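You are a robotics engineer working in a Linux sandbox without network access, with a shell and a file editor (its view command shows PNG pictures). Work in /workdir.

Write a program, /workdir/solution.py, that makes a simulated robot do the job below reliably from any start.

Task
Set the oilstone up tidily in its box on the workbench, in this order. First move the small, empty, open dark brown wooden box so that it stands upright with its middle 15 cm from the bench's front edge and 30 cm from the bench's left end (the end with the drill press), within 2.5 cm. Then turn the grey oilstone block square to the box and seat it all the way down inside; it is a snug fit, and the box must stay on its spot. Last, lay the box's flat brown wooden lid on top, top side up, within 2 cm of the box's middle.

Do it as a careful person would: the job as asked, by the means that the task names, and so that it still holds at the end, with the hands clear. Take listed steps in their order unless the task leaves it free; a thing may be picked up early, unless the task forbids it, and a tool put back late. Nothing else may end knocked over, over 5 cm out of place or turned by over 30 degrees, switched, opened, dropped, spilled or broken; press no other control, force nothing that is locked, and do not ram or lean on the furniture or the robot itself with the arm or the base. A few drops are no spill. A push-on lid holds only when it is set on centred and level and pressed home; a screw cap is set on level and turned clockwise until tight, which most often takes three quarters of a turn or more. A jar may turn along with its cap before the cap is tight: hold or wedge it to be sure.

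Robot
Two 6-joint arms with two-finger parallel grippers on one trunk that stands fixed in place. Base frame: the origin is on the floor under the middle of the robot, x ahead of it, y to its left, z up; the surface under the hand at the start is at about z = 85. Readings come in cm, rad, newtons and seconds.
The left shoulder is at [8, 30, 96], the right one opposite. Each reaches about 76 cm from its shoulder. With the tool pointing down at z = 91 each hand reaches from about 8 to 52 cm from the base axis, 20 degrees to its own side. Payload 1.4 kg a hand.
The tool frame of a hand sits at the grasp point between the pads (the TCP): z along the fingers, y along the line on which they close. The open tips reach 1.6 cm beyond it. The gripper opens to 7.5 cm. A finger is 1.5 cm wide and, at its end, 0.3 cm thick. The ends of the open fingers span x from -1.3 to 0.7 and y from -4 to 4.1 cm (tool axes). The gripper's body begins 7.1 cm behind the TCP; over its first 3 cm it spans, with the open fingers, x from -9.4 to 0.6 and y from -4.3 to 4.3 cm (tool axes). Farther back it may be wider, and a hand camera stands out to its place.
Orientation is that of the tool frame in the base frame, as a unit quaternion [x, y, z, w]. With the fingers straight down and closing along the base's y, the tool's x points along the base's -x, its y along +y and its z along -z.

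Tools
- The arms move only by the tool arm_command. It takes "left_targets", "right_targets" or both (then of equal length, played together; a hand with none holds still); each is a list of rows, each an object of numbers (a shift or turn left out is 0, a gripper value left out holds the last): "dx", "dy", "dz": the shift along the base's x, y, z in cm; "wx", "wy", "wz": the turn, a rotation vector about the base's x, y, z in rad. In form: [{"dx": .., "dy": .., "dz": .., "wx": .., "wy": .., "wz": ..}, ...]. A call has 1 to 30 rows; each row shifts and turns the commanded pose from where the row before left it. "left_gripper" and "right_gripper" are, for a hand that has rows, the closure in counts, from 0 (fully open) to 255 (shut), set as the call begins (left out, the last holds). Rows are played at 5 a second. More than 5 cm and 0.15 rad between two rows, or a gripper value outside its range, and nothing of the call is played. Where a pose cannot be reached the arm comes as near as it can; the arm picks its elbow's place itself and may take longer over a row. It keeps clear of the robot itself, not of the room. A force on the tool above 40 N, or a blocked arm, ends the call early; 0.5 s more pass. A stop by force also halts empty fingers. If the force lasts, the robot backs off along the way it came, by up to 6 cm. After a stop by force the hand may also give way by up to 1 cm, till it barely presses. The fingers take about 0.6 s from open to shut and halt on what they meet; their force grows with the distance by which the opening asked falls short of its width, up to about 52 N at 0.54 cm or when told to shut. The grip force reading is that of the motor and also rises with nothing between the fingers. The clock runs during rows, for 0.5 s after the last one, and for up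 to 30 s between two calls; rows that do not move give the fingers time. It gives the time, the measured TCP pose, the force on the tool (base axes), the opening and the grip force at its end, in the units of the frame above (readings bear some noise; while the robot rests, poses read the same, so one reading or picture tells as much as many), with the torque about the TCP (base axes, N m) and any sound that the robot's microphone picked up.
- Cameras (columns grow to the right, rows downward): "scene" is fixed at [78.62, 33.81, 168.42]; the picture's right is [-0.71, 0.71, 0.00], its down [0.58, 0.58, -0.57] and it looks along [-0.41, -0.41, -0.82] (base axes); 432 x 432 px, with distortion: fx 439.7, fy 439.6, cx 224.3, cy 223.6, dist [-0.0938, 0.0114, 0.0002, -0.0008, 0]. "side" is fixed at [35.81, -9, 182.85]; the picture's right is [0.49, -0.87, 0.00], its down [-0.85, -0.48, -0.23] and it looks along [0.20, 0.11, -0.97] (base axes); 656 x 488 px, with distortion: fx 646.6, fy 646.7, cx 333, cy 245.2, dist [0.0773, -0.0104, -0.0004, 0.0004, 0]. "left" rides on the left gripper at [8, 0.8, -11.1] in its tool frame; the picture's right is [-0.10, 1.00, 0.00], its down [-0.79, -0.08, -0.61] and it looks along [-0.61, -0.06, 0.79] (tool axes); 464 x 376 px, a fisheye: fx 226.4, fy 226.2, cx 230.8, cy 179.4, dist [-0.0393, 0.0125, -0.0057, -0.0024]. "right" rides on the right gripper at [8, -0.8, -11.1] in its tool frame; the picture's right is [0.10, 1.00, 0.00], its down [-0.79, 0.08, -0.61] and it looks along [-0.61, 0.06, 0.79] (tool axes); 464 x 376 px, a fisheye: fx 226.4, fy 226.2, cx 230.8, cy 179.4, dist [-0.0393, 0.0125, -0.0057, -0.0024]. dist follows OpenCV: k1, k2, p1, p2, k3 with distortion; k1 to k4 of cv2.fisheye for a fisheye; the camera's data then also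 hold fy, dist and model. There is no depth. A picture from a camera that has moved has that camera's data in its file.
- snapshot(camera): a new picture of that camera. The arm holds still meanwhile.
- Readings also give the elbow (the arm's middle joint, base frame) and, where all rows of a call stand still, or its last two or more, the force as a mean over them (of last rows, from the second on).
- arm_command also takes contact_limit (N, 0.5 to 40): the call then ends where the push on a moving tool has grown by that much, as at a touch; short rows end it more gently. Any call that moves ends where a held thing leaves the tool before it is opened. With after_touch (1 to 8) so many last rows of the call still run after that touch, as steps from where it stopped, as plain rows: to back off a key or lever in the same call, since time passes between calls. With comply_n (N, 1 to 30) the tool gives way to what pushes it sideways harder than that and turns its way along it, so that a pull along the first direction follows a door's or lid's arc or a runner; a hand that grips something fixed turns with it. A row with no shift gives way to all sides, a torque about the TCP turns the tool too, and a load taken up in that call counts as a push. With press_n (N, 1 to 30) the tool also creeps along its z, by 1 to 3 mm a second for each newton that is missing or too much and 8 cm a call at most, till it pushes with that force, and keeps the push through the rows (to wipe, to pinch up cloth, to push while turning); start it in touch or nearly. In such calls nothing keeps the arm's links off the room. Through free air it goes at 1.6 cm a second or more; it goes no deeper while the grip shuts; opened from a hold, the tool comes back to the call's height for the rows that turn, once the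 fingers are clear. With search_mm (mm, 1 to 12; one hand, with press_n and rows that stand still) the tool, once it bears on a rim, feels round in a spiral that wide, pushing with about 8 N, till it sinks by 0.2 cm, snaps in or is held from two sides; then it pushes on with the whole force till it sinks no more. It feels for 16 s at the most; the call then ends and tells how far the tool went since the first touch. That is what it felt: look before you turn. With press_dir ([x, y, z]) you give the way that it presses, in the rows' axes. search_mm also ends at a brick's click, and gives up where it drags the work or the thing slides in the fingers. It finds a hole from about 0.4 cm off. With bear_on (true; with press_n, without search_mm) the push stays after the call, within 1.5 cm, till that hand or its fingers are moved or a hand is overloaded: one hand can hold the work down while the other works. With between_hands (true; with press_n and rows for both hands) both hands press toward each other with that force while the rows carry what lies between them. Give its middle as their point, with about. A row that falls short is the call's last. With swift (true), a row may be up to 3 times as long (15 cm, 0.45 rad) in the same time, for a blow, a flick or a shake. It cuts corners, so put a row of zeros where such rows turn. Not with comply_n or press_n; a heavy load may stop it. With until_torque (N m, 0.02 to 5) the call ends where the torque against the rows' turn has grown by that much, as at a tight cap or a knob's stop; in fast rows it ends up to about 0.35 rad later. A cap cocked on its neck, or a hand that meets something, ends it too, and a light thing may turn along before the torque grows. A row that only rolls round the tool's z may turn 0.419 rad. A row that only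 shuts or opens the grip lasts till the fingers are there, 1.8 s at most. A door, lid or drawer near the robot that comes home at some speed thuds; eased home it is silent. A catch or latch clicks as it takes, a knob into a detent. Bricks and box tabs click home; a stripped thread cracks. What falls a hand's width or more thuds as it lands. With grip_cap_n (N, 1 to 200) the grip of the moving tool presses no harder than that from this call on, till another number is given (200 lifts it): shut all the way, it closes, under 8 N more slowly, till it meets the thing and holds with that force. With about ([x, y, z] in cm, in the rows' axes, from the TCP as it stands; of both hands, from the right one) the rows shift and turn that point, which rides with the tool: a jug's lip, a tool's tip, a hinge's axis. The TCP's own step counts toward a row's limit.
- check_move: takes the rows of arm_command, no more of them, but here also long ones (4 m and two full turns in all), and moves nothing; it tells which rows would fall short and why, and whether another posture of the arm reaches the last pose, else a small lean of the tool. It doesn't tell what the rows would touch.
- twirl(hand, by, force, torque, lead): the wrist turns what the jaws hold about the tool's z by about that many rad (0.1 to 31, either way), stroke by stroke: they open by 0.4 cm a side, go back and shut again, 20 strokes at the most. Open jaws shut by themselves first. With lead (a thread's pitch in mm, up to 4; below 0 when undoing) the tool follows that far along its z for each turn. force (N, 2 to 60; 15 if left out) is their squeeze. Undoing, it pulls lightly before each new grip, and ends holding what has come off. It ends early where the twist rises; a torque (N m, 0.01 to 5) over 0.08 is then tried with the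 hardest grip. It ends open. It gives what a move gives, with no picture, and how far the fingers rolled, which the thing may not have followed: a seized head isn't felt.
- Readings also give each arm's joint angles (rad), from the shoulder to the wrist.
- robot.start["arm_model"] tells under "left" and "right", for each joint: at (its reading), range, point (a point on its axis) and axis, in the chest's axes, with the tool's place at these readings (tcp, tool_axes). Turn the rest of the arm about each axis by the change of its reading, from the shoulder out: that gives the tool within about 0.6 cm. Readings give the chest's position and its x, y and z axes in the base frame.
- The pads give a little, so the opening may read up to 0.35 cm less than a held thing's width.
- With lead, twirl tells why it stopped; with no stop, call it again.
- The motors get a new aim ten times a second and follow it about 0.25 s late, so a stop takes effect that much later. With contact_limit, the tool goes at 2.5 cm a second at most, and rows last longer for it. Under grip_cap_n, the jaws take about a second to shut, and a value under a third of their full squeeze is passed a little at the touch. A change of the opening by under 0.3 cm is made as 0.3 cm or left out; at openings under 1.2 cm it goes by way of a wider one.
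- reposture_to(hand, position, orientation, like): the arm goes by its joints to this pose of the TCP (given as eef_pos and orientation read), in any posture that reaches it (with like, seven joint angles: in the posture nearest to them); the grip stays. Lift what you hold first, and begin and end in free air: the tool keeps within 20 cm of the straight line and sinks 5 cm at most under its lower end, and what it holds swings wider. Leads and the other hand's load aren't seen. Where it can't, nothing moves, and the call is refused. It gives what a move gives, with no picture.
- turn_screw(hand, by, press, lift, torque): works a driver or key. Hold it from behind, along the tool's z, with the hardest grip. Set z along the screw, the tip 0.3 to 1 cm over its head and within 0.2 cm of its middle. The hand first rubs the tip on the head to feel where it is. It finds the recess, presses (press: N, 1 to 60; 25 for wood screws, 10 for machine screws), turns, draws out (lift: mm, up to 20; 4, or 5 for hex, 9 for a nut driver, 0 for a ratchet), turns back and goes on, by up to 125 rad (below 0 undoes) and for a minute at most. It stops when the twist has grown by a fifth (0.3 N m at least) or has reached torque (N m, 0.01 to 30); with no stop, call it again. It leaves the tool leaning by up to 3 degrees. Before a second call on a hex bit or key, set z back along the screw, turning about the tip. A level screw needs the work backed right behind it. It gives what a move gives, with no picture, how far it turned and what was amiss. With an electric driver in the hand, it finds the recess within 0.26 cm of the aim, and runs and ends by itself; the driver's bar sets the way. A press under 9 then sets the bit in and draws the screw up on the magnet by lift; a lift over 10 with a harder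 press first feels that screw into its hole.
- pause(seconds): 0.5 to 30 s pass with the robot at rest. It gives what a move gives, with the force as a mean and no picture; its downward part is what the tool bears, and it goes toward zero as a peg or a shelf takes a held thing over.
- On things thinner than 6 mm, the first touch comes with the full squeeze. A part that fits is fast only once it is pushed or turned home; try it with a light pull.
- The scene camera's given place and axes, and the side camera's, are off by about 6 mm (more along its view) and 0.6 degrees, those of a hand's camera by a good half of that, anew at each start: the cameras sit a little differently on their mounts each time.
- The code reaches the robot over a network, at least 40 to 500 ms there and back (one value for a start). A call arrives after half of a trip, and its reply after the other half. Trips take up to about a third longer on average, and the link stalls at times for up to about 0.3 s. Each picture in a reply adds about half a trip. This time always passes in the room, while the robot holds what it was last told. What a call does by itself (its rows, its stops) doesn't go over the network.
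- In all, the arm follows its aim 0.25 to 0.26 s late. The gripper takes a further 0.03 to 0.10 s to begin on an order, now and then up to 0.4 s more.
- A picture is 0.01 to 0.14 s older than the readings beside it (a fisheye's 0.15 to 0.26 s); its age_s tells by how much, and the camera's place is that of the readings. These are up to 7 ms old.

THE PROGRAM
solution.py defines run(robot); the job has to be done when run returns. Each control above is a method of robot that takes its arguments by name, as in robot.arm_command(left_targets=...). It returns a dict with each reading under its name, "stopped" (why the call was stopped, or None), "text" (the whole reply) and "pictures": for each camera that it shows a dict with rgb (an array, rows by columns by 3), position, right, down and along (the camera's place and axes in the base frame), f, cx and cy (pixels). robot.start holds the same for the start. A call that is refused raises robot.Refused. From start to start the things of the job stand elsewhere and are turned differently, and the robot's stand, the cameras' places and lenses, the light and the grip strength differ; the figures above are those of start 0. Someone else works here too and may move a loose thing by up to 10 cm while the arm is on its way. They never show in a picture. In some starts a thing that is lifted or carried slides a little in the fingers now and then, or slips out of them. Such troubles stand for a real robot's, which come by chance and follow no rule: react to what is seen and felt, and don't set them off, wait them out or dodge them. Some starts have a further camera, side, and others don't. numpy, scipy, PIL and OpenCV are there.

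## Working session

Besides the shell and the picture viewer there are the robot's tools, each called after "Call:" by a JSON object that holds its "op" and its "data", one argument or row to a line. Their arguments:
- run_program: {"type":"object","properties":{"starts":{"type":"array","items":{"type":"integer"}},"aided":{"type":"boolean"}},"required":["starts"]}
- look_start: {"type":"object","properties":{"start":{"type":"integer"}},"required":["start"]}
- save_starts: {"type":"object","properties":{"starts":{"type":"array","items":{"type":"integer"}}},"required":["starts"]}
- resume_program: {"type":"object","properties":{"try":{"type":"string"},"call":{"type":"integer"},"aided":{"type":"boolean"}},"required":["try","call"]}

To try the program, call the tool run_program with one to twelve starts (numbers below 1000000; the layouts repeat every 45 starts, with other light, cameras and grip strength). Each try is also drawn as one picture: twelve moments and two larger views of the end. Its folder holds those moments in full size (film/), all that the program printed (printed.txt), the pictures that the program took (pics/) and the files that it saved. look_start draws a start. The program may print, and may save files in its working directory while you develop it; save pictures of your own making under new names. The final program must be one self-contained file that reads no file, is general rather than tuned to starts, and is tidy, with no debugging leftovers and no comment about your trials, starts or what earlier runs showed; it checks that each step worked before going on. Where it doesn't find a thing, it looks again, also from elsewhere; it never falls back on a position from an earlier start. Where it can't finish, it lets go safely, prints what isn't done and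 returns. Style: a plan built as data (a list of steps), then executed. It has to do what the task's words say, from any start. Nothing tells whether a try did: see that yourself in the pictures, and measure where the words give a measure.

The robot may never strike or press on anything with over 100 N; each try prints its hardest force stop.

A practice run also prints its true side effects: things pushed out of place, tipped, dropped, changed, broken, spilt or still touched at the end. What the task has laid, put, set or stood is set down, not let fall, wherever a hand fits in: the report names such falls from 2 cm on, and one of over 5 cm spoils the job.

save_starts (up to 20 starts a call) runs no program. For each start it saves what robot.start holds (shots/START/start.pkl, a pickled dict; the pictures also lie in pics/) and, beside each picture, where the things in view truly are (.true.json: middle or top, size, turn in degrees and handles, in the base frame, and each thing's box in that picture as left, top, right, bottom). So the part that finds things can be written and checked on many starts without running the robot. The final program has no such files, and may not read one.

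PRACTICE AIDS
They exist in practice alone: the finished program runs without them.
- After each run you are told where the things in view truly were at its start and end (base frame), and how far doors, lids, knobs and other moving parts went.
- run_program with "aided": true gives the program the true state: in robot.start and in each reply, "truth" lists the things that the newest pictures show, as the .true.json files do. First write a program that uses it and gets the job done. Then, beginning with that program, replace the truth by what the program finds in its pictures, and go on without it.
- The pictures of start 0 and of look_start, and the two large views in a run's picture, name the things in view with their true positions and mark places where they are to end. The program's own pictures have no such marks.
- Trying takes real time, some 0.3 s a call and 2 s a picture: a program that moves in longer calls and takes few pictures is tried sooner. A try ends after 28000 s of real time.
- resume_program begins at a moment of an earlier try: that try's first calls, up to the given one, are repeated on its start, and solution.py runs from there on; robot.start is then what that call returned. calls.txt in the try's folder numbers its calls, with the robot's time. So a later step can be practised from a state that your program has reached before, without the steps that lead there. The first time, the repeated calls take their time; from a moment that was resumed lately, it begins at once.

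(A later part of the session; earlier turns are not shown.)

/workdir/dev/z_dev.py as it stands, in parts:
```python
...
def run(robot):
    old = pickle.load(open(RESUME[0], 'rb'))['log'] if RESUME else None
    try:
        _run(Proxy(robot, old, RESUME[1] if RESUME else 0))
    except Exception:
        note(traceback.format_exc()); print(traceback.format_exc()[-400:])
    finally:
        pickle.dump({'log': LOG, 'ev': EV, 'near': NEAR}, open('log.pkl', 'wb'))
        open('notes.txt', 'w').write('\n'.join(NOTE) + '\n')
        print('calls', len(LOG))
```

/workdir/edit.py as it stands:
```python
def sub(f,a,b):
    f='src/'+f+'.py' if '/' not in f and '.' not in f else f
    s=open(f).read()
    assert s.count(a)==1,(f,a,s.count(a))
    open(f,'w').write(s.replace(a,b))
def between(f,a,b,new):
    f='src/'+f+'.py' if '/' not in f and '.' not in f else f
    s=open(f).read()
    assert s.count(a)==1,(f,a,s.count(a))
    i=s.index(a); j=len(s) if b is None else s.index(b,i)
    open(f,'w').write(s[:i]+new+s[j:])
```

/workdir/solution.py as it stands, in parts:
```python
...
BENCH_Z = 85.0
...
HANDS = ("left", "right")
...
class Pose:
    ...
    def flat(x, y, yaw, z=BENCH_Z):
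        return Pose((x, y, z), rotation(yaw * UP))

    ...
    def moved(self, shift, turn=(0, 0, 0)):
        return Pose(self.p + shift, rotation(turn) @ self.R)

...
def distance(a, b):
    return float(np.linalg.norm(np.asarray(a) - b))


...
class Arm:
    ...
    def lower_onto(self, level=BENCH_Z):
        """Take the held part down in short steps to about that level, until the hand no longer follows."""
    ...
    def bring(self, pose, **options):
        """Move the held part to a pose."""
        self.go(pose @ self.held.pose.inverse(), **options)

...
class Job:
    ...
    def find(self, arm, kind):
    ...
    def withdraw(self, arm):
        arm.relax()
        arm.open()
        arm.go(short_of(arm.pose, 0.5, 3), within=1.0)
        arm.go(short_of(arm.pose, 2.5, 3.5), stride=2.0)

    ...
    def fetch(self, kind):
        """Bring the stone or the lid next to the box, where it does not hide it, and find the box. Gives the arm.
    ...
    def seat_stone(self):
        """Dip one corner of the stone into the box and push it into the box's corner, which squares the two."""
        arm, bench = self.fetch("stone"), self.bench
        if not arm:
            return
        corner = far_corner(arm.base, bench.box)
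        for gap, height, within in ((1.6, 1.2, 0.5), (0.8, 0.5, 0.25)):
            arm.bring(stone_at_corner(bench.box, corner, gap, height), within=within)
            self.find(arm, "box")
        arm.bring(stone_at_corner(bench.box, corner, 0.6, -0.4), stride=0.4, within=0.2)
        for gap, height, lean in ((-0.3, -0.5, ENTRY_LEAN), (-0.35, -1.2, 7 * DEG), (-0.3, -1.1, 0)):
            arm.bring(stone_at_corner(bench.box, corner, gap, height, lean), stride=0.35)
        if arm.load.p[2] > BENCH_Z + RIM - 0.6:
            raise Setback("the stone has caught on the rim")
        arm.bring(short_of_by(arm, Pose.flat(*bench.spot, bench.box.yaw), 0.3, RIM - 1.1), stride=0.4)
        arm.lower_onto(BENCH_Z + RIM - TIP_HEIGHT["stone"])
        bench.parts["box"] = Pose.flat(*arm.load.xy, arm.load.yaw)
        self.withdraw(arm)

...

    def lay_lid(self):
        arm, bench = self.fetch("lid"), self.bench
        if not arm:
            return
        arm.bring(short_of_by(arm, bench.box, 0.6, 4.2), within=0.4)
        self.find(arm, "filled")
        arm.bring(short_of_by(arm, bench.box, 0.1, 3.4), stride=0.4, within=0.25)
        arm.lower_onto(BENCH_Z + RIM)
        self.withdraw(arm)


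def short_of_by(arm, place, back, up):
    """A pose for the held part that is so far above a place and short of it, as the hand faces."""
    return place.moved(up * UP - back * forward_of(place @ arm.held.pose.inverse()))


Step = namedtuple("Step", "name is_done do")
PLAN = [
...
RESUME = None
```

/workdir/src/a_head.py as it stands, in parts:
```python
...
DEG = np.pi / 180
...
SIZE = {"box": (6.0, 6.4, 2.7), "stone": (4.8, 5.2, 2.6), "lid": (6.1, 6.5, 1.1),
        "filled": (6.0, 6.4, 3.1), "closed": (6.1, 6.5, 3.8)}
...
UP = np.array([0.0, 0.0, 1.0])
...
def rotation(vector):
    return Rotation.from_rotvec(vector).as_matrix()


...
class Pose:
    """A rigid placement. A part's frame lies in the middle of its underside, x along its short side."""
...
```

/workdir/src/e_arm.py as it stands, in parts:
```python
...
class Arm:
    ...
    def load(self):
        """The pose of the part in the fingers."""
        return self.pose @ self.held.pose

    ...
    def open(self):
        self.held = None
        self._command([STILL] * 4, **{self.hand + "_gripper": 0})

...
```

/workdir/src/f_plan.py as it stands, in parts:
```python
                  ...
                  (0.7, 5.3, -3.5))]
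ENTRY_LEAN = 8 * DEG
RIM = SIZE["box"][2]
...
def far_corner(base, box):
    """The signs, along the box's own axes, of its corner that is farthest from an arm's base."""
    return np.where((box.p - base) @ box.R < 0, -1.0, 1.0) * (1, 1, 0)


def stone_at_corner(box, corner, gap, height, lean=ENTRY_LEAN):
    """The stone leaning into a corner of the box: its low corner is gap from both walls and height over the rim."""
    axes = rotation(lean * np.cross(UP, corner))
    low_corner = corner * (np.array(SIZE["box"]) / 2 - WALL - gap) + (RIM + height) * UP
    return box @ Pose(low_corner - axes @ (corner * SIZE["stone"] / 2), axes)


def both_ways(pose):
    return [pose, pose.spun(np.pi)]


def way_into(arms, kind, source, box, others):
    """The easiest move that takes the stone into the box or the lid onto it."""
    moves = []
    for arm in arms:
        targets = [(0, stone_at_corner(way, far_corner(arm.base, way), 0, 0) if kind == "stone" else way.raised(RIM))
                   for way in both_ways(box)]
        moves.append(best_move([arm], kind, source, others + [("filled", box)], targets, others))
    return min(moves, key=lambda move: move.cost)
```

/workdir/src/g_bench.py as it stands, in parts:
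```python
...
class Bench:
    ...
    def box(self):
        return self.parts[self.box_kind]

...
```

Call:
{"op": "run_program", "data": {
  "starts": [0,1,2,3,5,6,7,8],
  "aided": true
}}

```text
start 0: the program ran to its end; ended at 210 s after 112 calls; force stops 0; side effects: none; picture: runs/012_start0/film.png
truly, at the start (base frame, cm): oilstone box middle [57.0, -1.3, 86.3], turned -60.0 degrees; workbench left end top [53.0, 11.0, 85.0], turned -90.0 degrees; oilstone middle [52.0, 29.7, 86.3], turned 140.0 degrees; oilstone box top [57.0, -1.3, 85.5], turned -60.0 degrees; oilstone box lid middle [49.7, -28.5, 85.5], turned -69.0 degrees; raw lid casting middle [68.0, -26.5, 85.7], turned -90.0 degrees; lid blank middle [68.0, -36.0, 85.5], turned -90.0 degrees; lid blank middle [69.5, -31.5, 85.5], turned -90.0 degrees; raw lid casting middle [69.5, -22.5, 85.7], turned -90.0 degrees; needle file middle [66.7, -46.5, 85.1], turned -86.0 degrees; mixing cup middle [71.0, -17.5, 87.4], turned -90.0 degrees; safety goggles middle [75.0, 20.0, 88.7], turned -75.0 degrees; stirring stick middle [75.0, -26.5, 85.1], turned -82.0 degrees; silicone lid mould middle [73.0, -45.0, 86.6], turned -90.0 degrees; kitchen scale tare button middle [69.5, -7.5, 86.9], slid to -0.0 (shut 0.0, open 0.2); part-a resin bottle middle [81.5, -35.0, 90.6], turned -80.0 degrees
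truly, at the end (base frame, cm): oilstone box middle [55.8, 3.0, 86.3], turned -40.0 degrees; workbench left end top [53.0, 11.0, 85.0], turned -90.0 degrees; oilstone middle [55.8, 3.0, 86.8], turned 140.0 degrees; oilstone box top [55.8, 3.0, 85.5], turned -40.0 degrees; oilstone box lid middle [55.9, 3.0, 88.2], turned -41.0 degrees
truly, parts that move: kitchen scale tare button slides from 0 (shut) to 2 (open) mm: -0 at the start, -0 to -0 on the way, -0 at the end; drill chuck turns from 0 (shut) to 360 (open) degrees: 0 at the start, 0 to 0 on the way, 0 at the end; disc sander switch turns from -24 (shut) to 24 (open) degrees: -24 at the start, -24 to -24 on the way, -24 at the end; sanding disc turns from 0 (shut) to 360 (open) degrees: 0 at the start, 0 to 0 on the way, 0 at the end; drill press switch turns from -24 (shut) to 24 (open) degrees: -24 at the start, -24 to -24 on the way, -24 at the end; drill feed lever turns from 0 (shut) to 80 (open) degrees: -0 at the start, -0 to -0 on the way, -0 at the end; drill quill slides from 0 (shut) to 34 (open) mm: -0 at the start, -0 to -0 on the way, -0 at the end
Setback: the lid is not where it was
The oilstone is set up in its box.
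calls 113

start 1: the program ran to its end; ended at 277 s after 168 calls; force stops 0; side effects: none; picture: runs/012_start1/film.png
truly, at the start (base frame, cm): oilstone box middle [68.1, -9.7, 86.3], turned -47.0 degrees; workbench left end top [58.0, 21.0, 85.0], turned -90.0 degrees; oilstone middle [49.0, 30.7, 86.3], turned -150.0 degrees; oilstone box top [68.1, -9.7, 85.5], turned -47.0 degrees; oilstone box lid middle [57.1, -24.4, 85.5], turned -58.0 degrees; needle file middle [71.7, -36.5, 85.1], turned -86.0 degrees; lid blank middle [73.0, -26.0, 85.5], turned -90.0 degrees; lid blank middle [74.5, -21.5, 85.5], turned -90.0 degrees; raw lid casting middle [73.0, -16.5, 85.7], turned -90.0 degrees; safety goggles middle [80.0, 30.0, 88.7], turned -75.0 degrees; silicone lid mould middle [78.0, -35.0, 86.6], turned -90.0 degrees; raw lid casting middle [74.5, -12.5, 85.7], turned -90.0 degrees; stirring stick middle [80.0, -16.5, 85.1], turned -82.0 degrees; red marking pen middle [78.7, -47.4, 85.3], turned 136.0 degrees; mixing cup middle [76.0, -7.5, 87.4], turned -90.0 degrees; kitchen scale tare button middle [74.5, 2.5, 86.9], slid to -0.0 (shut 0.0, open 0.2)
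truly, at the end (base frame, cm): oilstone box middle [60.5, 12.5, 86.3], turned -17.0 degrees; workbench left end top [58.0, 21.0, 85.0], turned -90.0 degrees; oilstone middle [60.6, 12.5, 86.8], turned 163.0 degrees; oilstone box top [60.5, 12.5, 85.5], turned -17.0 degrees; oilstone box lid middle [60.7, 12.7, 88.5], turned -17.0 degrees
truly, parts that move: kitchen scale tare button slides from 0 (shut) to 2 (open) mm: -0 at the start, -0 to -0 on the way, -0 at the end; drill press switch turns from -24 (shut) to 24 (open) degrees: -24 at the start, -24 to -24 on the way, -24 at the end; drill chuck turns from 0 (shut) to 360 (open) degrees: 0 at the start, 0 to 0 on the way, 0 at the end; drill feed lever turns from 0 (shut) to 80 (open) degrees: -0 at the start, -0 to -0 on the way, -0 at the end
Setback: the box has left the fingers
Setback: the box has left the fingers
The oilstone is set up in its box.
calls 169

start 2: the program ran to its end; ended at 234 s after 117 calls; force stops 0; side effects: none; picture: runs/012_start2/film.png
truly, at the start (base frame, cm): oilstone box middle [61.2, -15.7, 86.3], turned -118.0 degrees; workbench left end top [53.0, 11.0, 85.0], turned -90.0 degrees; oilstone middle [52.1, 18.2, 86.3], turned 125.0 degrees; oilstone box top [61.2, -15.7, 85.5], turned -118.0 degrees; oilstone box lid middle [45.7, -25.8, 85.5], turned -100.0 degrees; raw lid casting middle [68.0, -26.5, 85.7], turned -90.0 degrees; lid blank middle [68.0, -36.0, 85.5], turned -90.0 degrees; lid blank middle [69.5, -31.5, 85.5], turned -90.0 degrees; raw lid casting middle [69.5, -22.5, 85.7], turned -90.0 degrees; needle file middle [66.7, -46.5, 85.1], turned -86.0 degrees; mixing cup middle [71.0, -17.5, 87.4], turned -90.0 degrees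; safety goggles middle [75.0, 20.0, 88.7], turned -75.0 degrees; stirring stick middle [75.0, -26.5, 85.1], turned -82.0 degrees; silicone lid mould middle [73.0, -45.0, 86.6], turned -90.0 degrees; kitchen scale tare button middle [69.5, -7.5, 86.9], slid to -0.0 (shut 0.0, open 0.2); part-a resin bottle middle [81.5, -35.0, 90.6], turned -80.0 degrees
truly, at the end (base frame, cm): oilstone box middle [55.4, 2.5, 86.3], turned -41.0 degrees; workbench left end top [53.0, 11.0, 85.0], turned -90.0 degrees; oilstone middle [55.4, 2.6, 86.8], turned 139.0 degrees; oilstone box top [55.4, 2.5, 85.5], turned -41.0 degrees; oilstone box lid middle [55.5, 2.5, 88.2], turned -41.0 degrees
truly, parts that move: kitchen scale tare button slides from 0 (shut) to 2 (open) mm: -0 at the start, -0 to -0 on the way, -0 at the end; drill press switch turns from -24 (shut) to 24 (open) degrees: -24 at the start, -24 to -24 on the way, -24 at the end; drill chuck turns from 0 (shut) to 360 (open) degrees: 0 at the start, 0 to 0 on the way, 0 at the end
Setback: the stone is not where it was
The oilstone is set up in its box.
calls 118

start 3: the program ran to its end; ended at 274 s after 156 calls; force stops 0; side effects: none; picture: runs/012_start3/film.png
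truly, at the start (base frame, cm): oilstone box middle [61.1, -7.4, 86.3], turned 51.0 degrees; workbench left end top [58.0, 21.0, 85.0], turned -90.0 degrees; oilstone middle [48.8, 13.3, 86.3], turned 22.0 degrees; oilstone box top [61.1, -7.4, 85.5], turned 51.0 degrees; oilstone box lid middle [60.5, -30.4, 85.5], turned 111.0 degrees; needle file middle [71.7, -36.5, 85.1], turned -86.0 degrees; lid blank middle [73.0, -26.0, 85.5], turned -90.0 degrees; lid blank middle [74.5, -21.5, 85.5], turned -90.0 degrees; raw lid casting middle [73.0, -16.5, 85.7], turned -90.0 degrees; safety goggles middle [80.0, 30.0, 88.7], turned -75.0 degrees; silicone lid mould middle [78.0, -35.0, 86.6], turned -90.0 degrees; raw lid casting middle [74.5, -12.5, 85.7], turned -90.0 degrees; stirring stick middle [80.0, -16.5, 85.1], turned -82.0 degrees; mixing cup middle [76.0, -7.5, 87.4], turned -90.0 degrees; red marking pen middle [78.7, -47.4, 85.3], turned 136.0 degrees; kitchen scale tare button middle [74.5, 2.5, 86.9], slid to -0.0 (shut 0.0, open 0.2)
truly, at the end (base frame, cm): oilstone box middle [59.9, 13.7, 86.3], turned 59.0 degrees; workbench left end top [58.0, 21.0, 85.0], turned -90.0 degrees; oilstone middle [59.9, 13.6, 86.8], turned 59.0 degrees; oilstone box top [59.9, 13.7, 85.5], turned 59.0 degrees; oilstone box lid middle [60.1, 13.8, 88.5], turned 60.0 degrees
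truly, parts that move: kitchen scale tare button slides from 0 (shut) to 2 (open) mm: -0 at the start, -0 to -0 on the way, -0 at the end; drill press switch turns from -24 (shut) to 24 (open) degrees: -24 at the start, -24 to -24 on the way, -24 at the end; drill feed lever turns from 0 (shut) to 80 (open) degrees: -0 at the start, -0 to -0 on the way, -0 at the end
Setback: the stone has left the fingers
The oilstone is set up in its box.
calls 157

start 5: the program ran to its end; ended at 183 s after 110 calls; force stops 0; side effects: none; picture: runs/012_start5/film.png
truly, at the start (base frame, cm): oilstone box middle [57.5, -3.6, 86.3], turned -83.0 degrees; workbench left end top [53.0, 21.0, 85.0], turned -90.0 degrees; oilstone middle [59.3, 36.7, 86.3], turned 55.0 degrees; oilstone box top [57.5, -3.6, 85.5], turned -83.0 degrees; oilstone box lid middle [48.4, -25.4, 85.5], turned 60.0 degrees; needle file middle [66.7, -36.5, 85.1], turned -86.0 degrees; lid blank middle [68.0, -26.0, 85.5], turned -90.0 degrees; lid blank middle [69.5, -21.5, 85.5], turned -90.0 degrees; raw lid casting middle [68.0, -16.5, 85.7], turned -90.0 degrees; safety goggles middle [75.0, 30.0, 88.7], turned -75.0 degrees; silicone lid mould middle [73.0, -35.0, 86.6], turned -90.0 degrees; raw lid casting middle [69.5, -12.5, 85.7], turned -90.0 degrees; stirring stick middle [75.0, -16.5, 85.1], turned -82.0 degrees; red marking pen middle [73.7, -47.4, 85.3], turned 136.0 degrees; mixing cup middle [71.0, -7.5, 87.4], turned -90.0 degrees; kitchen scale tare button middle [69.5, 2.5, 86.9], slid to -0.0 (shut 0.0, open 0.2)
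truly, at the end (base frame, cm): oilstone box middle [55.3, 13.6, 86.3], turned -39.0 degrees; workbench left end top [53.0, 21.0, 85.0], turned -90.0 degrees; oilstone middle [55.2, 13.6, 86.8], turned -39.0 degrees; oilstone box top [55.3, 13.6, 85.5], turned -39.0 degrees; oilstone box lid middle [55.2, 14.2, 88.7], turned 143.0 degrees
truly, parts that move: kitchen scale tare button slides from 0 (shut) to 2 (open) mm: -0 at the start, -0 to -0 on the way, -0 at the end; disc sander switch turns from -24 (shut) to 24 (open) degrees: -24 at the start, -24 to -24 on the way, -24 at the end; drill press switch turns from -24 (shut) to 24 (open) degrees: -24 at the start, -24 to -24 on the way, -24 at the end; drill chuck turns from 0 (shut) to 360 (open) degrees: 0 at the start, 0 to 0 on the way, 0 at the end; drill quill slides from 0 (shut) to 34 (open) mm: -0 at the start, -0 to -0 on the way, -0 at the end; drill feed lever turns from 0 (shut) to 80 (open) degrees: -0 at the start, -0 to -0 on the way, -0 at the end
The oilstone is set up in its box.
calls 111

start 6: the program ran to its end; ended at 170 s after 100 calls; force stops 0; side effects: none; picture: runs/012_start6/film.png
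truly, at the start (base frame, cm): oilstone box middle [57.0, -0.7, 86.3], turned -60.0 degrees; workbench left end top [53.0, 11.0, 85.0], turned -90.0 degrees; oilstone middle [49.4, 15.8, 86.3], turned -55.0 degrees; oilstone box top [57.0, -0.7, 85.5], turned -60.0 degrees; oilstone box lid middle [49.2, -21.4, 85.5], turned -48.0 degrees; raw lid casting middle [68.0, -26.5, 85.7], turned -90.0 degrees; lid blank middle [68.0, -36.0, 85.5], turned -90.0 degrees; lid blank middle [69.5, -31.5, 85.5], turned -90.0 degrees; raw lid casting middle [69.5, -22.5, 85.7], turned -90.0 degrees; needle file middle [66.7, -46.5, 85.1], turned -86.0 degrees; safety goggles middle [75.0, 20.0, 88.7], turned -75.0 degrees; mixing cup middle [71.0, -17.5, 87.4], turned -90.0 degrees; stirring stick middle [75.0, -26.5, 85.1], turned -82.0 degrees; silicone lid mould middle [73.0, -45.0, 86.6], turned -90.0 degrees; kitchen scale tare button middle [69.5, -7.5, 86.9], slid to -0.0 (shut 0.0, open 0.2); part-a resin bottle middle [81.5, -35.0, 90.6], turned -80.0 degrees
truly, at the end (base frame, cm): oilstone box middle [55.2, 2.9, 86.3], turned -35.0 degrees; workbench left end top [53.0, 11.0, 85.0], turned -90.0 degrees; oilstone middle [55.2, 2.8, 86.8], turned -36.0 degrees; oilstone box top [55.2, 2.9, 85.5], turned -35.0 degrees; oilstone box lid middle [55.4, 3.0, 88.5], turned -36.0 degrees
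truly, parts that move: kitchen scale tare button slides from 0 (shut) to 2 (open) mm: -0 at the start, -0 to -0 on the way, -0 at the end; drill press switch turns from -24 (shut) to 24 (open) degrees: -24 at the start, -24 to -24 on the way, -24 at the end; drill chuck turns from 0 (shut) to 360 (open) degrees: 0 at the start, 0 to 0 on the way, 0 at the end; drill feed lever turns from 0 (shut) to 80 (open) degrees: -0 at the start, -0 to -0 on the way, -0 at the end; drill quill slides from 0 (shut) to 34 (open) mm: -0 at the start, -0 to -0 on the way, -0 at the end; disc sander switch turns from -24 (shut) to 24 (open) degrees: -24 at the start, -24 to -24 on the way, -24 at the end
The oilstone is set up in its box.
calls 101

start 7: the program ran to its end; ended at 164 s after 103 calls; force stops 0; side effects: none; picture: runs/012_start7/film.png
truly, at the start (base frame, cm): oilstone box middle [59.4, -14.7, 86.3], turned -50.0 degrees; workbench left end top [53.0, 11.0, 85.0], turned -90.0 degrees; oilstone middle [53.7, 17.6, 86.3], turned -143.0 degrees; oilstone box top [59.4, -14.7, 85.5], turned -50.0 degrees; oilstone box lid middle [52.9, -28.0, 85.5], turned -69.0 degrees; raw lid casting middle [68.0, -26.5, 85.7], turned -90.0 degrees; lid blank middle [68.0, -36.0, 85.5], turned -90.0 degrees; lid blank middle [69.5, -31.5, 85.5], turned -90.0 degrees; raw lid casting middle [69.5, -22.5, 85.7], turned -90.0 degrees; needle file middle [66.7, -46.5, 85.1], turned -86.0 degrees; mixing cup middle [71.0, -17.5, 87.4], turned -90.0 degrees; safety goggles middle [75.0, 20.0, 88.7], turned -75.0 degrees; stirring stick middle [75.0, -26.5, 85.1], turned -82.0 degrees; silicone lid mould middle [73.0, -45.0, 86.6], turned -90.0 degrees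; kitchen scale tare button middle [69.5, -7.5, 86.9], slid to -0.0 (shut 0.0, open 0.2); part-a resin bottle middle [81.5, -35.0, 90.6], turned -80.0 degrees
truly, at the end (base frame, cm): oilstone box middle [54.4, 2.9, 86.3], turned -28.0 degrees; workbench left end top [53.0, 11.0, 85.0], turned -90.0 degrees; oilstone middle [54.4, 3.0, 86.8], turned 152.0 degrees; oilstone box top [54.4, 2.9, 85.5], turned -28.0 degrees; oilstone box lid middle [54.5, 2.8, 88.2], turned -28.0 degrees
truly, parts that move: kitchen scale tare button slides from 0 (shut) to 2 (open) mm: -0 at the start, -0 to -0 on the way, -0 at the end; drill press switch turns from -24 (shut) to 24 (open) degrees: -24 at the start, -24 to -24 on the way, -24 at the end; drill chuck turns from 0 (shut) to 360 (open) degrees: 0 at the start, 0 to 0 on the way, 0 at the end; drill quill slides from 0 (shut) to 34 (open) mm: -0 at the start, -0 to -0 on the way, -0 at the end; drill feed lever turns from 0 (shut) to 80 (open) degrees: -0 at the start, -0 to -0 on the way, -0 at the end
The oilstone is set up in its box.
calls 104

start 8: the program ran to its end; ended at 188 s after 111 calls; force stops 0; side effects: none; picture: runs/012_start8/film.png
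truly, at the start (base frame, cm): oilstone box middle [64.8, -10.9, 86.3], turned 31.0 degrees; workbench left end top [58.0, 11.0, 85.0], turned -90.0 degrees; oilstone middle [50.6, 22.0, 86.3], turned -141.0 degrees; oilstone box top [64.8, -10.9, 85.5], turned 31.0 degrees; oilstone box lid middle [57.9, -31.2, 85.5], turned -161.0 degrees; raw lid casting middle [73.0, -26.5, 85.7], turned -90.0 degrees; lid blank middle [73.0, -36.0, 85.5], turned -90.0 degrees; lid blank middle [74.5, -31.5, 85.5], turned -90.0 degrees; raw lid casting middle [74.5, -22.5, 85.7], turned -90.0 degrees; needle file middle [71.7, -46.5, 85.1], turned -86.0 degrees; mixing cup middle [76.0, -17.5, 87.4], turned -90.0 degrees; safety goggles middle [80.0, 20.0, 88.7], turned -75.0 degrees; stirring stick middle [80.0, -26.5, 85.1], turned -82.0 degrees; silicone lid mould middle [78.0, -45.0, 86.6], turned -90.0 degrees; kitchen scale tare button middle [74.5, -7.5, 86.9], slid to -0.0 (shut 0.0, open 0.2)
truly, at the end (base frame, cm): oilstone box middle [60.9, 2.9, 86.3], turned 51.0 degrees; workbench left end top [58.0, 11.0, 85.0], turned -90.0 degrees; oilstone middle [61.0, 2.9, 86.8], turned -129.0 degrees; oilstone box top [60.9, 2.9, 85.5], turned 51.0 degrees; oilstone box lid middle [61.0, 3.0, 88.2], turned -129.0 degrees
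truly, parts that move: kitchen scale tare button slides from 0 (shut) to 2 (open) mm: -0 at the start, -0 to -0 on the way, -0 at the end; drill press switch turns from -24 (shut) to 24 (open) degrees: -24 at the start, -24 to -24 on the way, -24 at the end; drill chuck turns from 0 (shut) to 360 (open) degrees: 0 at the start, 0 to 0 on the way, 0 at the end; drill quill slides from 0 (shut) to 34 (open) mm: -0 at the start, -0 to -0 on the way, -0 at the end; drill feed lever turns from 0 (shut) to 80 (open) degrees: -0 at the start, -0 to -0 on the way, -0 at the end; disc sander switch turns from -24 (shut) to 24 (open) degrees: -24 at the start, -24 to -24 on the way, -24 at the end
Setback: the box is not where it was
The oilstone is set up in its box.
calls 112
```

View /workdir/runs/012_start5/film.png

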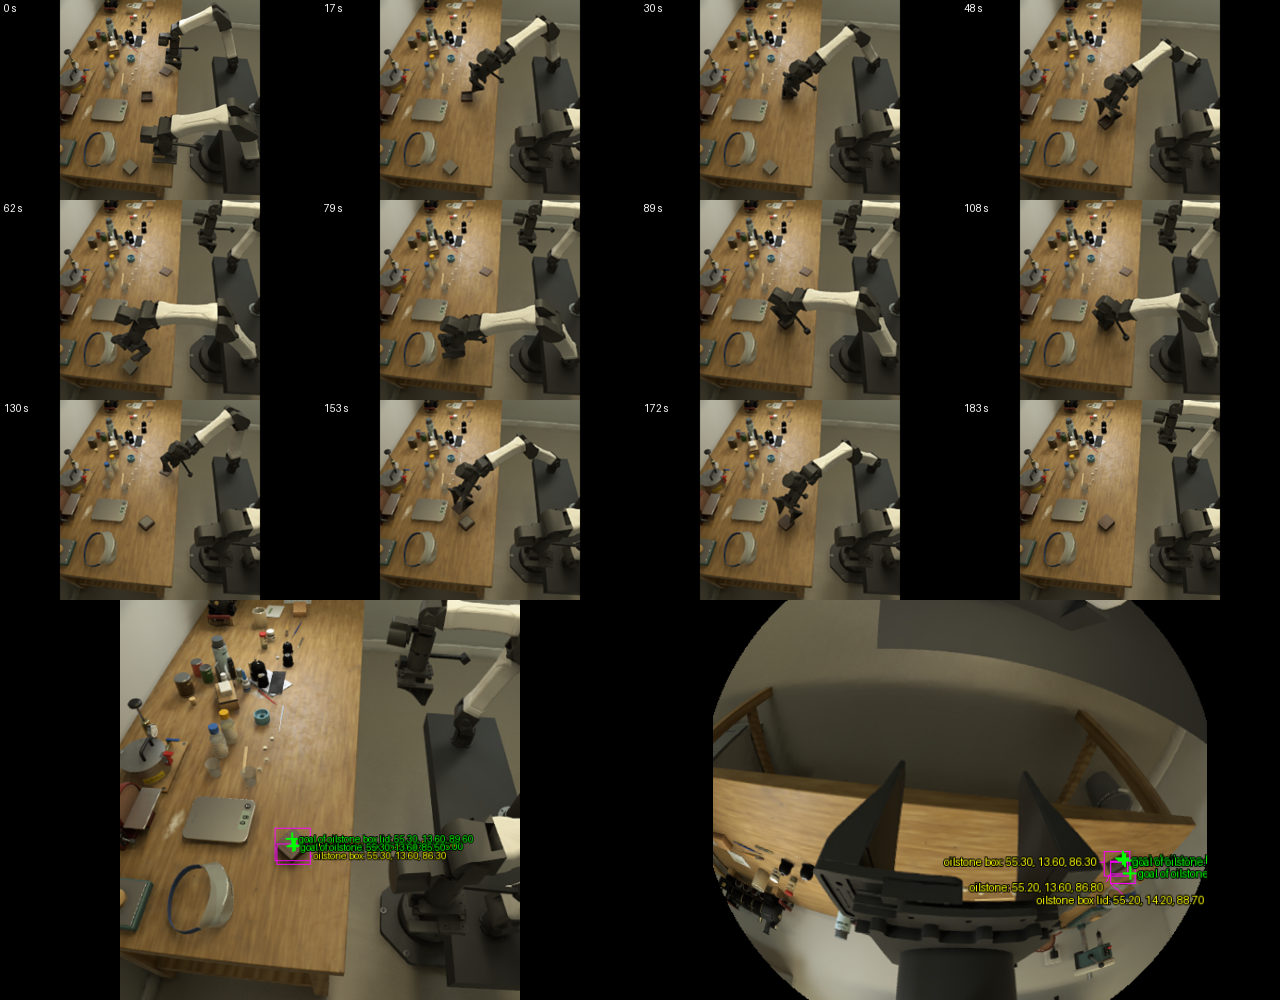

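```bash
cd /workdir && cat nt.sh; for s in 5 6; do echo == $s; tac runs/012_start$s/notes.txt | sed -n '1,/SIGHT.*filled/p' | tac | cut -c1-210; done
```

```text
#!/bin/bash
# nt.sh run from to : compact notes
awk -v a=${2:-0} -v b=${3:-9999} '{n=substr($1,2)+0; if(n>=a&&n<=b) print}' runs/$1/notes.txt | sed -E 's/ F \[[^]]*\]//; s/ t [0-9.]+$//; s/  +/ /g; s/\[ /[/g; s/ \]/]/g; s/, /,/g' | cut -c1-170
== 5
[95] SIGHT right filled sc 0.65 d [-0.27 -0.17  0.02] rot [-1.1  1.8  1.7] off [ 0.33  0.03 -0.02] slant [-0.5 -3.3 -0.1]
[96]   cmd r [ 0.15  0.16 -0.57] [-1.1  1.7  2.1]  -> [54.85, 13.31, 90.29] F [-7.0, -5.8, -1.6] op 5.97  t 160.0
[96]    miss [-0.05 -0.1  -0.19] [-0.2  0.2 -0.1]
[96] LOWER gap 0.89
[97]   cmd r [ 0.   0.  -0.4] [0. 0. 0.]  -> [54.89, 13.33, 90.13] F [0.2, 1.0, 1.9] op 5.97  t 161.6
[98]   cmd r [-0.02 -0.01 -0.4 ] [0. 0. 0.]  -> [55.08, 13.54, 89.88] F [6.7, 5.0, 0.7] op 5.97  t 163.2
[99]   cmd r [-0.11 -0.11 -0.4 ] [0. 0. 0.]  -> [55.12, 13.53, 89.88] F [6.9, 6.1, 1.5] op 5.97  t 164.8
[100]   cmd r [-0.13 -0.11 -0.4 ] [0. 0. 0.]  -> [55.1, 13.55, 89.88] F [5.3, 6.5, 1.6] op 5.97  t 166.4
[100] LOWERED [ 0.25  0.24 -0.41] load [55.86 14.1  88.2 ] y140.9 l2.4
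[101]   cmd r [0.26 0.46 0.61] [ 0.6 -1.   0.1]  -> [55.04, 13.6, 90.22] F [-3.6, -3.1, -1.3] op 5.97  t 167.6
[102]   cmd r [0. 0. 0.] [0. 0. 0.] 0 -> [55.01, 13.62, 90.22] F [-0.1, 0.3, -0.4] op 7.48  t 169.6
[103]   cmd r [-0.31 -0.39  3.  ] [-0.  0.  0.]  -> [54.82, 13.38, 93.21] F [3.1, 2.8, -1.4] op 7.48  t 171.6
[103]    miss [-0.12 -0.15  0.01] [-0.  -0.   0.1]
[104]   cmd r [-1.56 -1.95  3.5 ] [-0. -0. -0.]  -> [53.61, 11.76, 97.45] F [5.3, 4.9, 1.7] op 7.48  t 173.4
[105]   cmd r [-5.71 -4.49 -2.43] [-13.5  13.   -8.9]  -> [47.72, 7.07, 94.87] F [6.6, 4.9, 1.0] op 7.48  t 175.2
[105]    miss [0.18 0.2  0.15] [ 0.3  0.1 -0.1]
[106]   snap right box:[55.3, 13.6, 86.3],-39,t0 stone:[55.2, 13.6, 86.8],-39,t0 lid:[55.2, 14.2, 88.7],143,t6
[106] SEATED lid True whole 0.59 part 0.68 [-0.03 -0.27  2.59] y0.3 l2.7 tint [-0.26 -0.44 -0.07]
[107]   cmd r [-0.34 -0.3   1.12] [ 0. -0.  0.]  -> [47.3, 6.71, 95.83] F [1.1, 1.0, -1.0] op 7.48  t 177.1
[107]    miss [0.06 0.11 0.19] [ 0.5 -0.5 -0. ]
[108]   cmd r [-26.3  -39.71   4.17] [-13.8  29.8 -39.8]  -> [21.69, -33.17, 101.33] F [2.9, 1.1, 1.9] op 7.48  t 181.9
[108]    miss [-0.69  0.17 -1.33] [-0.1  2.1  0.6]
[109]   snap scene box:[55.3, 13.6, 86.3],-39,t0 stone:[55.2, 13.6, 86.8],-39,t0 lid:[55.2, 14.2, 88.7],143,t6
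[109] REPORT scene front None corner None closed [55.5 14.1] 140 0.66; closed [83.6 50.6] 165 0.48;
[110]   snap side box:[55.3, 13.6, 86.3],-39,t0 stone:[55.2, 13.6, 86.8],-39,t0 lid:[55.2, 14.2, 88.7],143,t6
[110] REPORT side front None corner None closed [55.6 14.6] 142 0.61;
[110] SURVEY spot [55.26 13.34] closed: [55.56 14.31 85.  ] y139.6 l0.0
== 6
[87] SIGHT right filled sc 0.68 d [-0.36 -0.35  0.18] rot [-3.1  1.5 -0.7] off [-0.07 -0.75 -0.38] slant [ 0.6 -1.8 -0. ]
[88]   cmd r [-0.03  0.39 -0.57] [-3.1  1.5 -0.5]  -> [54.98, 3.42, 90.84] F [-6.6, -5.3, -1.7] op 5.97  t 150.0
[88]    miss [-0.02 -0.07 -0.15] [-0.2  0.3 -0. ]
[88] LOWER gap 0.85
[89]   cmd r [ 0.   0.  -0.4] [0. 0. 0.]  -> [54.99, 3.41, 90.48] F [1.1, 0.2, 1.8] op 5.97  t 151.6
[90]   cmd r [-0.01  0.   -0.4 ] [0. 0. 0.]  -> [55.03, 3.47, 90.35] F [3.6, 2.2, 4.1] op 5.97  t 153.3
[91]   cmd r [-0.03 -0.03 -0.4 ] [0. 0. 0.]  -> [55.06, 3.48, 90.44] F [5.6, 3.0, 2.5] op 5.97  t 155.0
[91] LOWERED [ 0.08  0.06 -0.4 ] load [55.29  3.14 88.15] y140.8 l0.7
[92]   cmd r [ 0.12 -0.04  0.46] [0.1 0.2 0.1]  -> [55.02, 3.44, 90.45] F [-3.8, -2.5, -2.6] op 5.97  t 156.0
[93]   cmd r [0. 0. 0.] [0. 0. 0.] 0 -> [55.07, 3.45, 90.5] F [3.3, 1.6, -0.1] op 7.47  t 157.7
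[94]   cmd r [-0.32 -0.38  3.  ] [ 0.  0. -0.]  -> [54.9, 3.06, 93.54] F [0.7, 1.2, -1.5] op 7.47  t 159.8
[94]    miss [-0.15  0.01 -0.04] [0.1 0.1 0.1]
[95]   cmd r [-1.6  -1.92  3.5 ] [ 0. -0. -0.]  -> [53.37, 1.42, 97.36] F [5.6, 3.7, 2.1] op 7.47  t 161.6
[96]   cmd r [-0.55  0.73 -1.98] [ -3.9   4.4 -16.7]  -> [53.0, 2.07, 95.54] F [-5.7, -3.8, -0.7] op 7.47  t 163.5
[96]    miss [-0.18  0.08 -0.16] [-0.4  0.2  0.2]
[97]   snap right box:[55.2, 2.9, 86.3],-35,t0 stone:[55.2, 2.8, 86.8],-36,t0 lid:[55.4, 3.0, 88.5],-36,t4
[97] SEATED lid True whole 0.66 part 0.65 [-0.1  -0.1   2.56] y0.8 l2.4 tint [-0.63 -0.5  -0.1 ]
[98]   cmd r [-32.09 -35.06   4.44] [-10.6  32.5 -32.5]  -> [21.58, -33.08, 100.95] F [2.0, 0.0, 2.0] op 7.47  t 169.0
[98]    miss [-0.58  0.08 -0.95] [0.5 1.5 0.2]
[99]   snap scene box:[55.2, 2.9, 86.3],-35,t0 stone:[55.2, 2.8, 86.8],-36,t0 lid:[55.4, 3.0, 88.5],-36,t4
[99] REPORT scene front None corner None closed [55.4  3. ] 144 0.63;
[100]   snap side box:[55.2, 2.9, 86.3],-35,t0 stone:[55.2, 2.8, 86.8],-36,t0 lid:[55.4, 3.0, 88.5],-36,t4
[100] REPORT side front None corner None closed [55.2  3.2] 147 0.68;
[100] SURVEY spot [54.99  2.98] closed: [55.32  3.11 85.  ] y146.6 l0.0
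```

```bash
cd /workdir && python3 -c "
from PIL import Image
a=Image.open('runs/012_start5/film.png').crop((250,810,520,880)).resize((1350,350),Image.LANCZOS)
b=Image.open('runs/012_start0/film.png').crop((120,600,520,1000)).resize((1200,1200),Image.LANCZOS)
c=Image.new('RGB',(1350,1550)); c.paste(a,(0,0)); c.paste(b,(0,350)); c.save('v/a.png')"; ls runs/012_start5 runs/012_start5/film; ls shots/0/pics; python3 -c "
import json; d=json.load(open('/workdir/shots/0/pics/000_scene.true.json')); 
for t in (d if isinstance(d,list) else d['things']):
    if 'oil' in t['name'] or 'goal' in t['name'] or 'work' in t['name']: print(t)"
```

```text
runs/012_start5:
calls.txt
film
film.png
log.pkl
notes.txt
pics
printed.txt
solution.py

runs/012_start5/film:
00_0s.png
01_17s.png
02_30s.png
03_48s.png
04_62s.png
05_79s.png
06_89s.png
07_108s.png
08_130s.png
09_153s.png
10_172s.png
11_183s.png
000_left.json
000_left.png
000_left.true.json
000_right.json
000_right.png
000_right.true.json
000_scene.json
000_scene.png
000_scene.true.json
000_side.json
000_side.png
000_side.true.json
{'name': 'oilstone box', 'centre': [57.0, -1.3, 86.3], 'size': [6.0, 6.4, 2.7], 'yaw': -60.0, 'tilt': 0, 'foot_top_z': [85.0, 87.7], 'box': [159, 271, 197, 310]}
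{'name': 'workbench left end', 'top': [53.0, 11.0, 85.0], 'size': [38.0, 22.0], 'yaw': -90.0}
{'name': 'oilstone', 'centre': [52.0, 29.7, 86.3], 'size': [4.8, 5.2, 2.6], 'yaw': 140.0, 'tilt': 0, 'foot_top_z': [85.0, 87.6], 'box': [293, 363, 327, 397]}
{'name': 'oilstone box', 'top': [57.0, -1.3, 85.5], 'size': [5.0, 5.4], 'yaw': -60.0}
{'name': 'oilstone box lid', 'centre': [49.7, -28.5, 85.5], 'size': [6.1, 6.5, 1.1], 'yaw': -69.0, 'tilt': 0, 'foot_top_z': [85.0, 86.1], 'box': [109, 185, 145, 214]}
```

View /workdir/v/a.png

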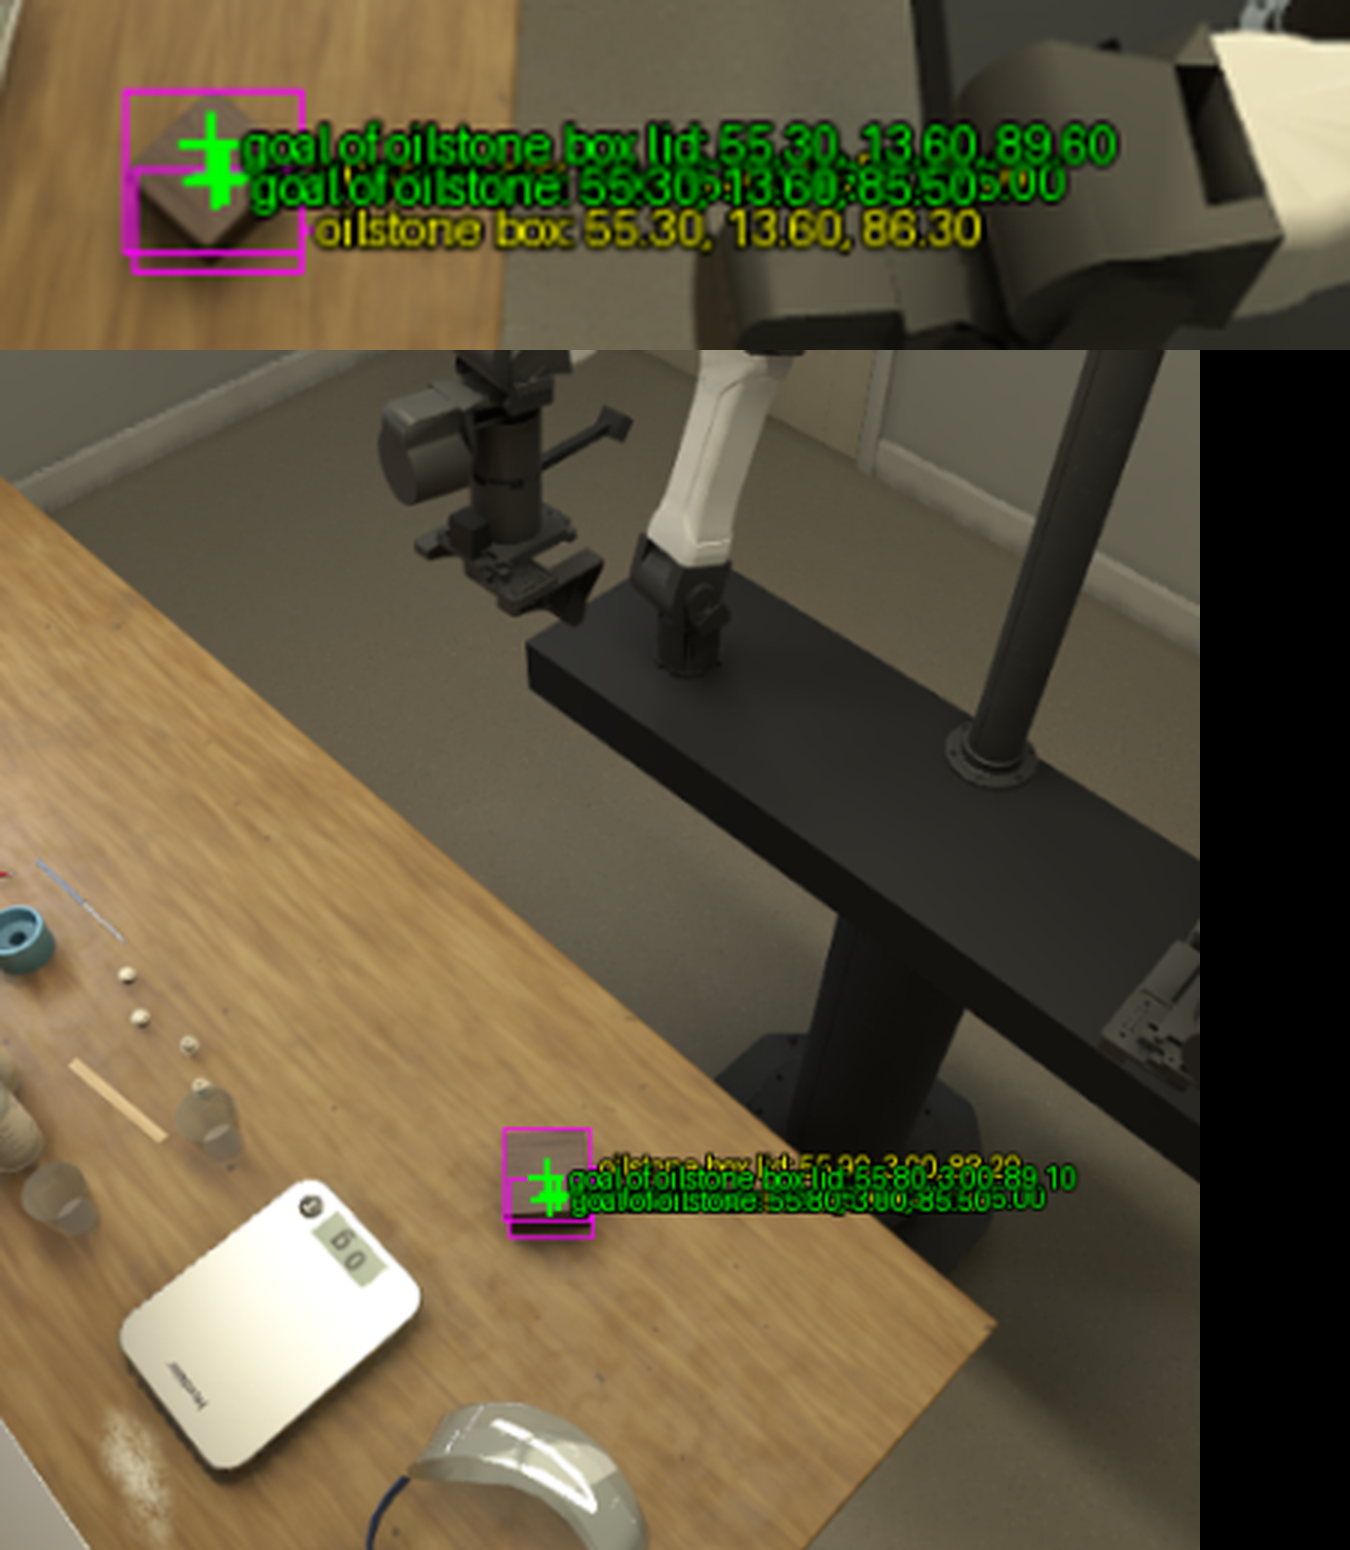

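```bash
cd /workdir && cp -r src v/src_012 && cat edit.py && python3 - <<'E'
from edit import *
between('f_plan','def stone_at_corner','def both_ways','''def at_corner(kind, box, corner, beyond, height, lean=None):
    """The stone or the lid leaning toward a corner of the box.

    Its low corner is height over the rim, and along both walls that far beyond where it will be once seated.
    """
    half, axes = corner * SIZE[kind] / 2, rotation((ENTRY_LEAN[kind] if lean is None else lean) * np.cross(UP, corner))
    return box @ Pose(half + beyond * corner + (RIM + height) * UP - axes @ half, axes)


''')
sub('f_plan','ENTRY_LEAN = 8 * DEG','ENTRY_LEAN = {"stone": 8 * DEG, "lid": 4 * DEG}')
sub('f_plan','stone_at_corner(way, far_corner(arm.base, way), 0, 0) if','at_corner(kind, way, far_corner(arm.base, way), 0.1, 0) if')
E
grep -n "def at_corner" -A12 src/f_plan.py; for s in 0 1 2 3 5 6 7 8; do echo $s $(grep -n "SIGHT.*filled" runs/012_start$s/notes.txt | cut -d' ' -f1); done; sed -n 88,96p runs/012_start5/calls.txt | cut -c1-100
```

```text
def sub(f,a,b):
    f='src/'+f+'.py' if '/' not in f and '.' not in f else f
    s=open(f).read()
    assert s.count(a)==1,(f,a,s.count(a))
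    open(f,'w').write(s.replace(a,b))
def between(f,a,b,new):
    f='src/'+f+'.py' if '/' not in f and '.' not in f else f
    s=open(f).read()
    assert s.count(a)==1,(f,a,s.count(a))
    i=s.index(a); j=len(s) if b is None else s.index(b,i)
    open(f,'w').write(s[:i]+new+s[j:])
81:def at_corner(kind, box, corner, beyond, height, lean=None):
82-    """The stone or the lid leaning toward a corner of the box.
83-
84-    Its low corner is height over the rim, and along both walls that far beyond where it will be once seated.
85-    """
86-    half, axes = corner * SIZE[kind] / 2, rotation((ENTRY_LEAN[kind] if lean is None else lean) * np.cross(UP, corner))
87-    return box @ Pose(half + beyond * corner + (RIM + height) * UP - axes @ half, axes)
88-
89-
90-def both_ways(pose):
91-    return [pose, pose.spun(np.pi)]
92-
93-
0 176:[96] 183:[99]
1 271:[151] 279:[155]
2 184:[101] 191:[104]
3 256:[141] 261:[143]
5 160:[91] 168:[95]
6 153:[84] 160:[87]
7 155:[86] 162:[89]
8 167:[91] 174:[94]
88 147.4 s arm_command
89 149.4 s arm_command
90 151.6 s arm_command
91 151.7 s snapshot
92 153.3 s arm_command
93 156.3 s arm_command
94 157.9 s arm_command
95 158.0 s snapshot
96 160.0 s arm_command
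```

```bash
cd /workdir && python3 - <<'E'
from edit import *
between('h_job','        for gap, height, within in ((1.6','        if arm.load.p[2] > BENCH_Z + RIM - 0.6','''        for beyond, height, within in ((-1.5, 1.2, 0.5), (-0.7, 0.5, 0.25)):
            arm.bring(at_corner("stone", bench.box, corner, beyond, height), within=within)
            self.find(arm, "box")
        arm.bring(at_corner("stone", bench.box, corner, -0.5, -0.4), stride=0.4, within=0.2)
        for beyond, height, lean in ((0.4, -0.5, 8 * DEG), (0.45, -1.2, 7 * DEG), (0.4, -1.1, 0)):
            arm.bring(at_corner("stone", bench.box, corner, beyond, height, lean), stride=0.35)
''')
between('h_job','    def lay_lid(self):','def short_of_by','''    def lay_lid(self):
        """Hook one corner of the hollow lid over the stone and push it home, which centres it; then lay it flat."""
        arm, bench = self.fetch("lid"), self.bench
        if not arm:
            return
        corner = -far_corner(arm.base, bench.box)
        arm.bring(short_of_by(arm, bench.box, 0.6, 4.2), within=0.4)
        self.find(arm, "filled")
        arm.bring(at_corner("lid", bench.box, corner, 0.45, 0.5), stride=0.4, within=0.25)
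        arm.lower_onto(BENCH_Z + RIM + 0.4)
        arm.bring(arm.load.moved(-0.7 * bench.box.R @ corner), stride=0.3)
        arm.bring(Pose.flat(*arm.load.xy, arm.load.yaw, arm.load.p[2] - 0.3), stride=0.3)
        arm.lower_onto(BENCH_Z + RIM)
        self.withdraw(arm)


''')
s=open('dev/z_dev.py').read()
s=s.replace("""    old = pickle.load(open(RESUME[0], 'rb'))['log'] if RESUME else None
""","""    old, upto = None, 0
    if RESUME:
        best = []
        for f, n in RESUME:
            log = pickle.load(open('/workdir/runs/' + f + '/log.pkl', 'rb'))['log']
            best.append((sum(distance(log[n][2][h + '_eef_pos'], robot.start[h + '_eef_pos']) for h in HANDS), f, n, log))
        d, f, upto, old = min(best, key=lambda b: b[0]); print('resumes', f, upto, round(d, 2))
""").replace("RESUME[1] if RESUME else 0","upto")
open('dev/z_dev.py','w').write(s)
E
cat > build.sh <<'E'
#!/bin/bash
# build.sh final | dev [run:call ...]
cd /workdir
cat src/[a-h]_*.py > solution.py
if [ "$1" = dev ]; then
  shift
  cat dev/z_dev.py dev/fault.py >> solution.py
  echo "RESUME = [(a.split(':')[0], int(a.split(':')[1])) for a in '$*'.split()]" >> solution.py
fi
python3 -c "import solution" && wc -l solution.py
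E
./build.sh dev 012_start5:94 012_start6:86 012_start3:142 012_start1:154 012_start0:98 012_start2:103 012_start7:88 012_start8:93; for x in 5:94 6:86 3:142 1:154 0:98 2:103 7:88 8:93; do sed -n "${x#*:}p" runs/012_start${x%:*}/calls.txt; done
```

```text
1467 solution.py
94 157.9 s arm_command
86 147.5 s arm_command
142 252.4 s arm_command
154 257.0 s arm_command
98 184.2 s arm_command
103 208.4 s arm_command
88 141.8 s arm_command
93 160.9 s arm_command
```

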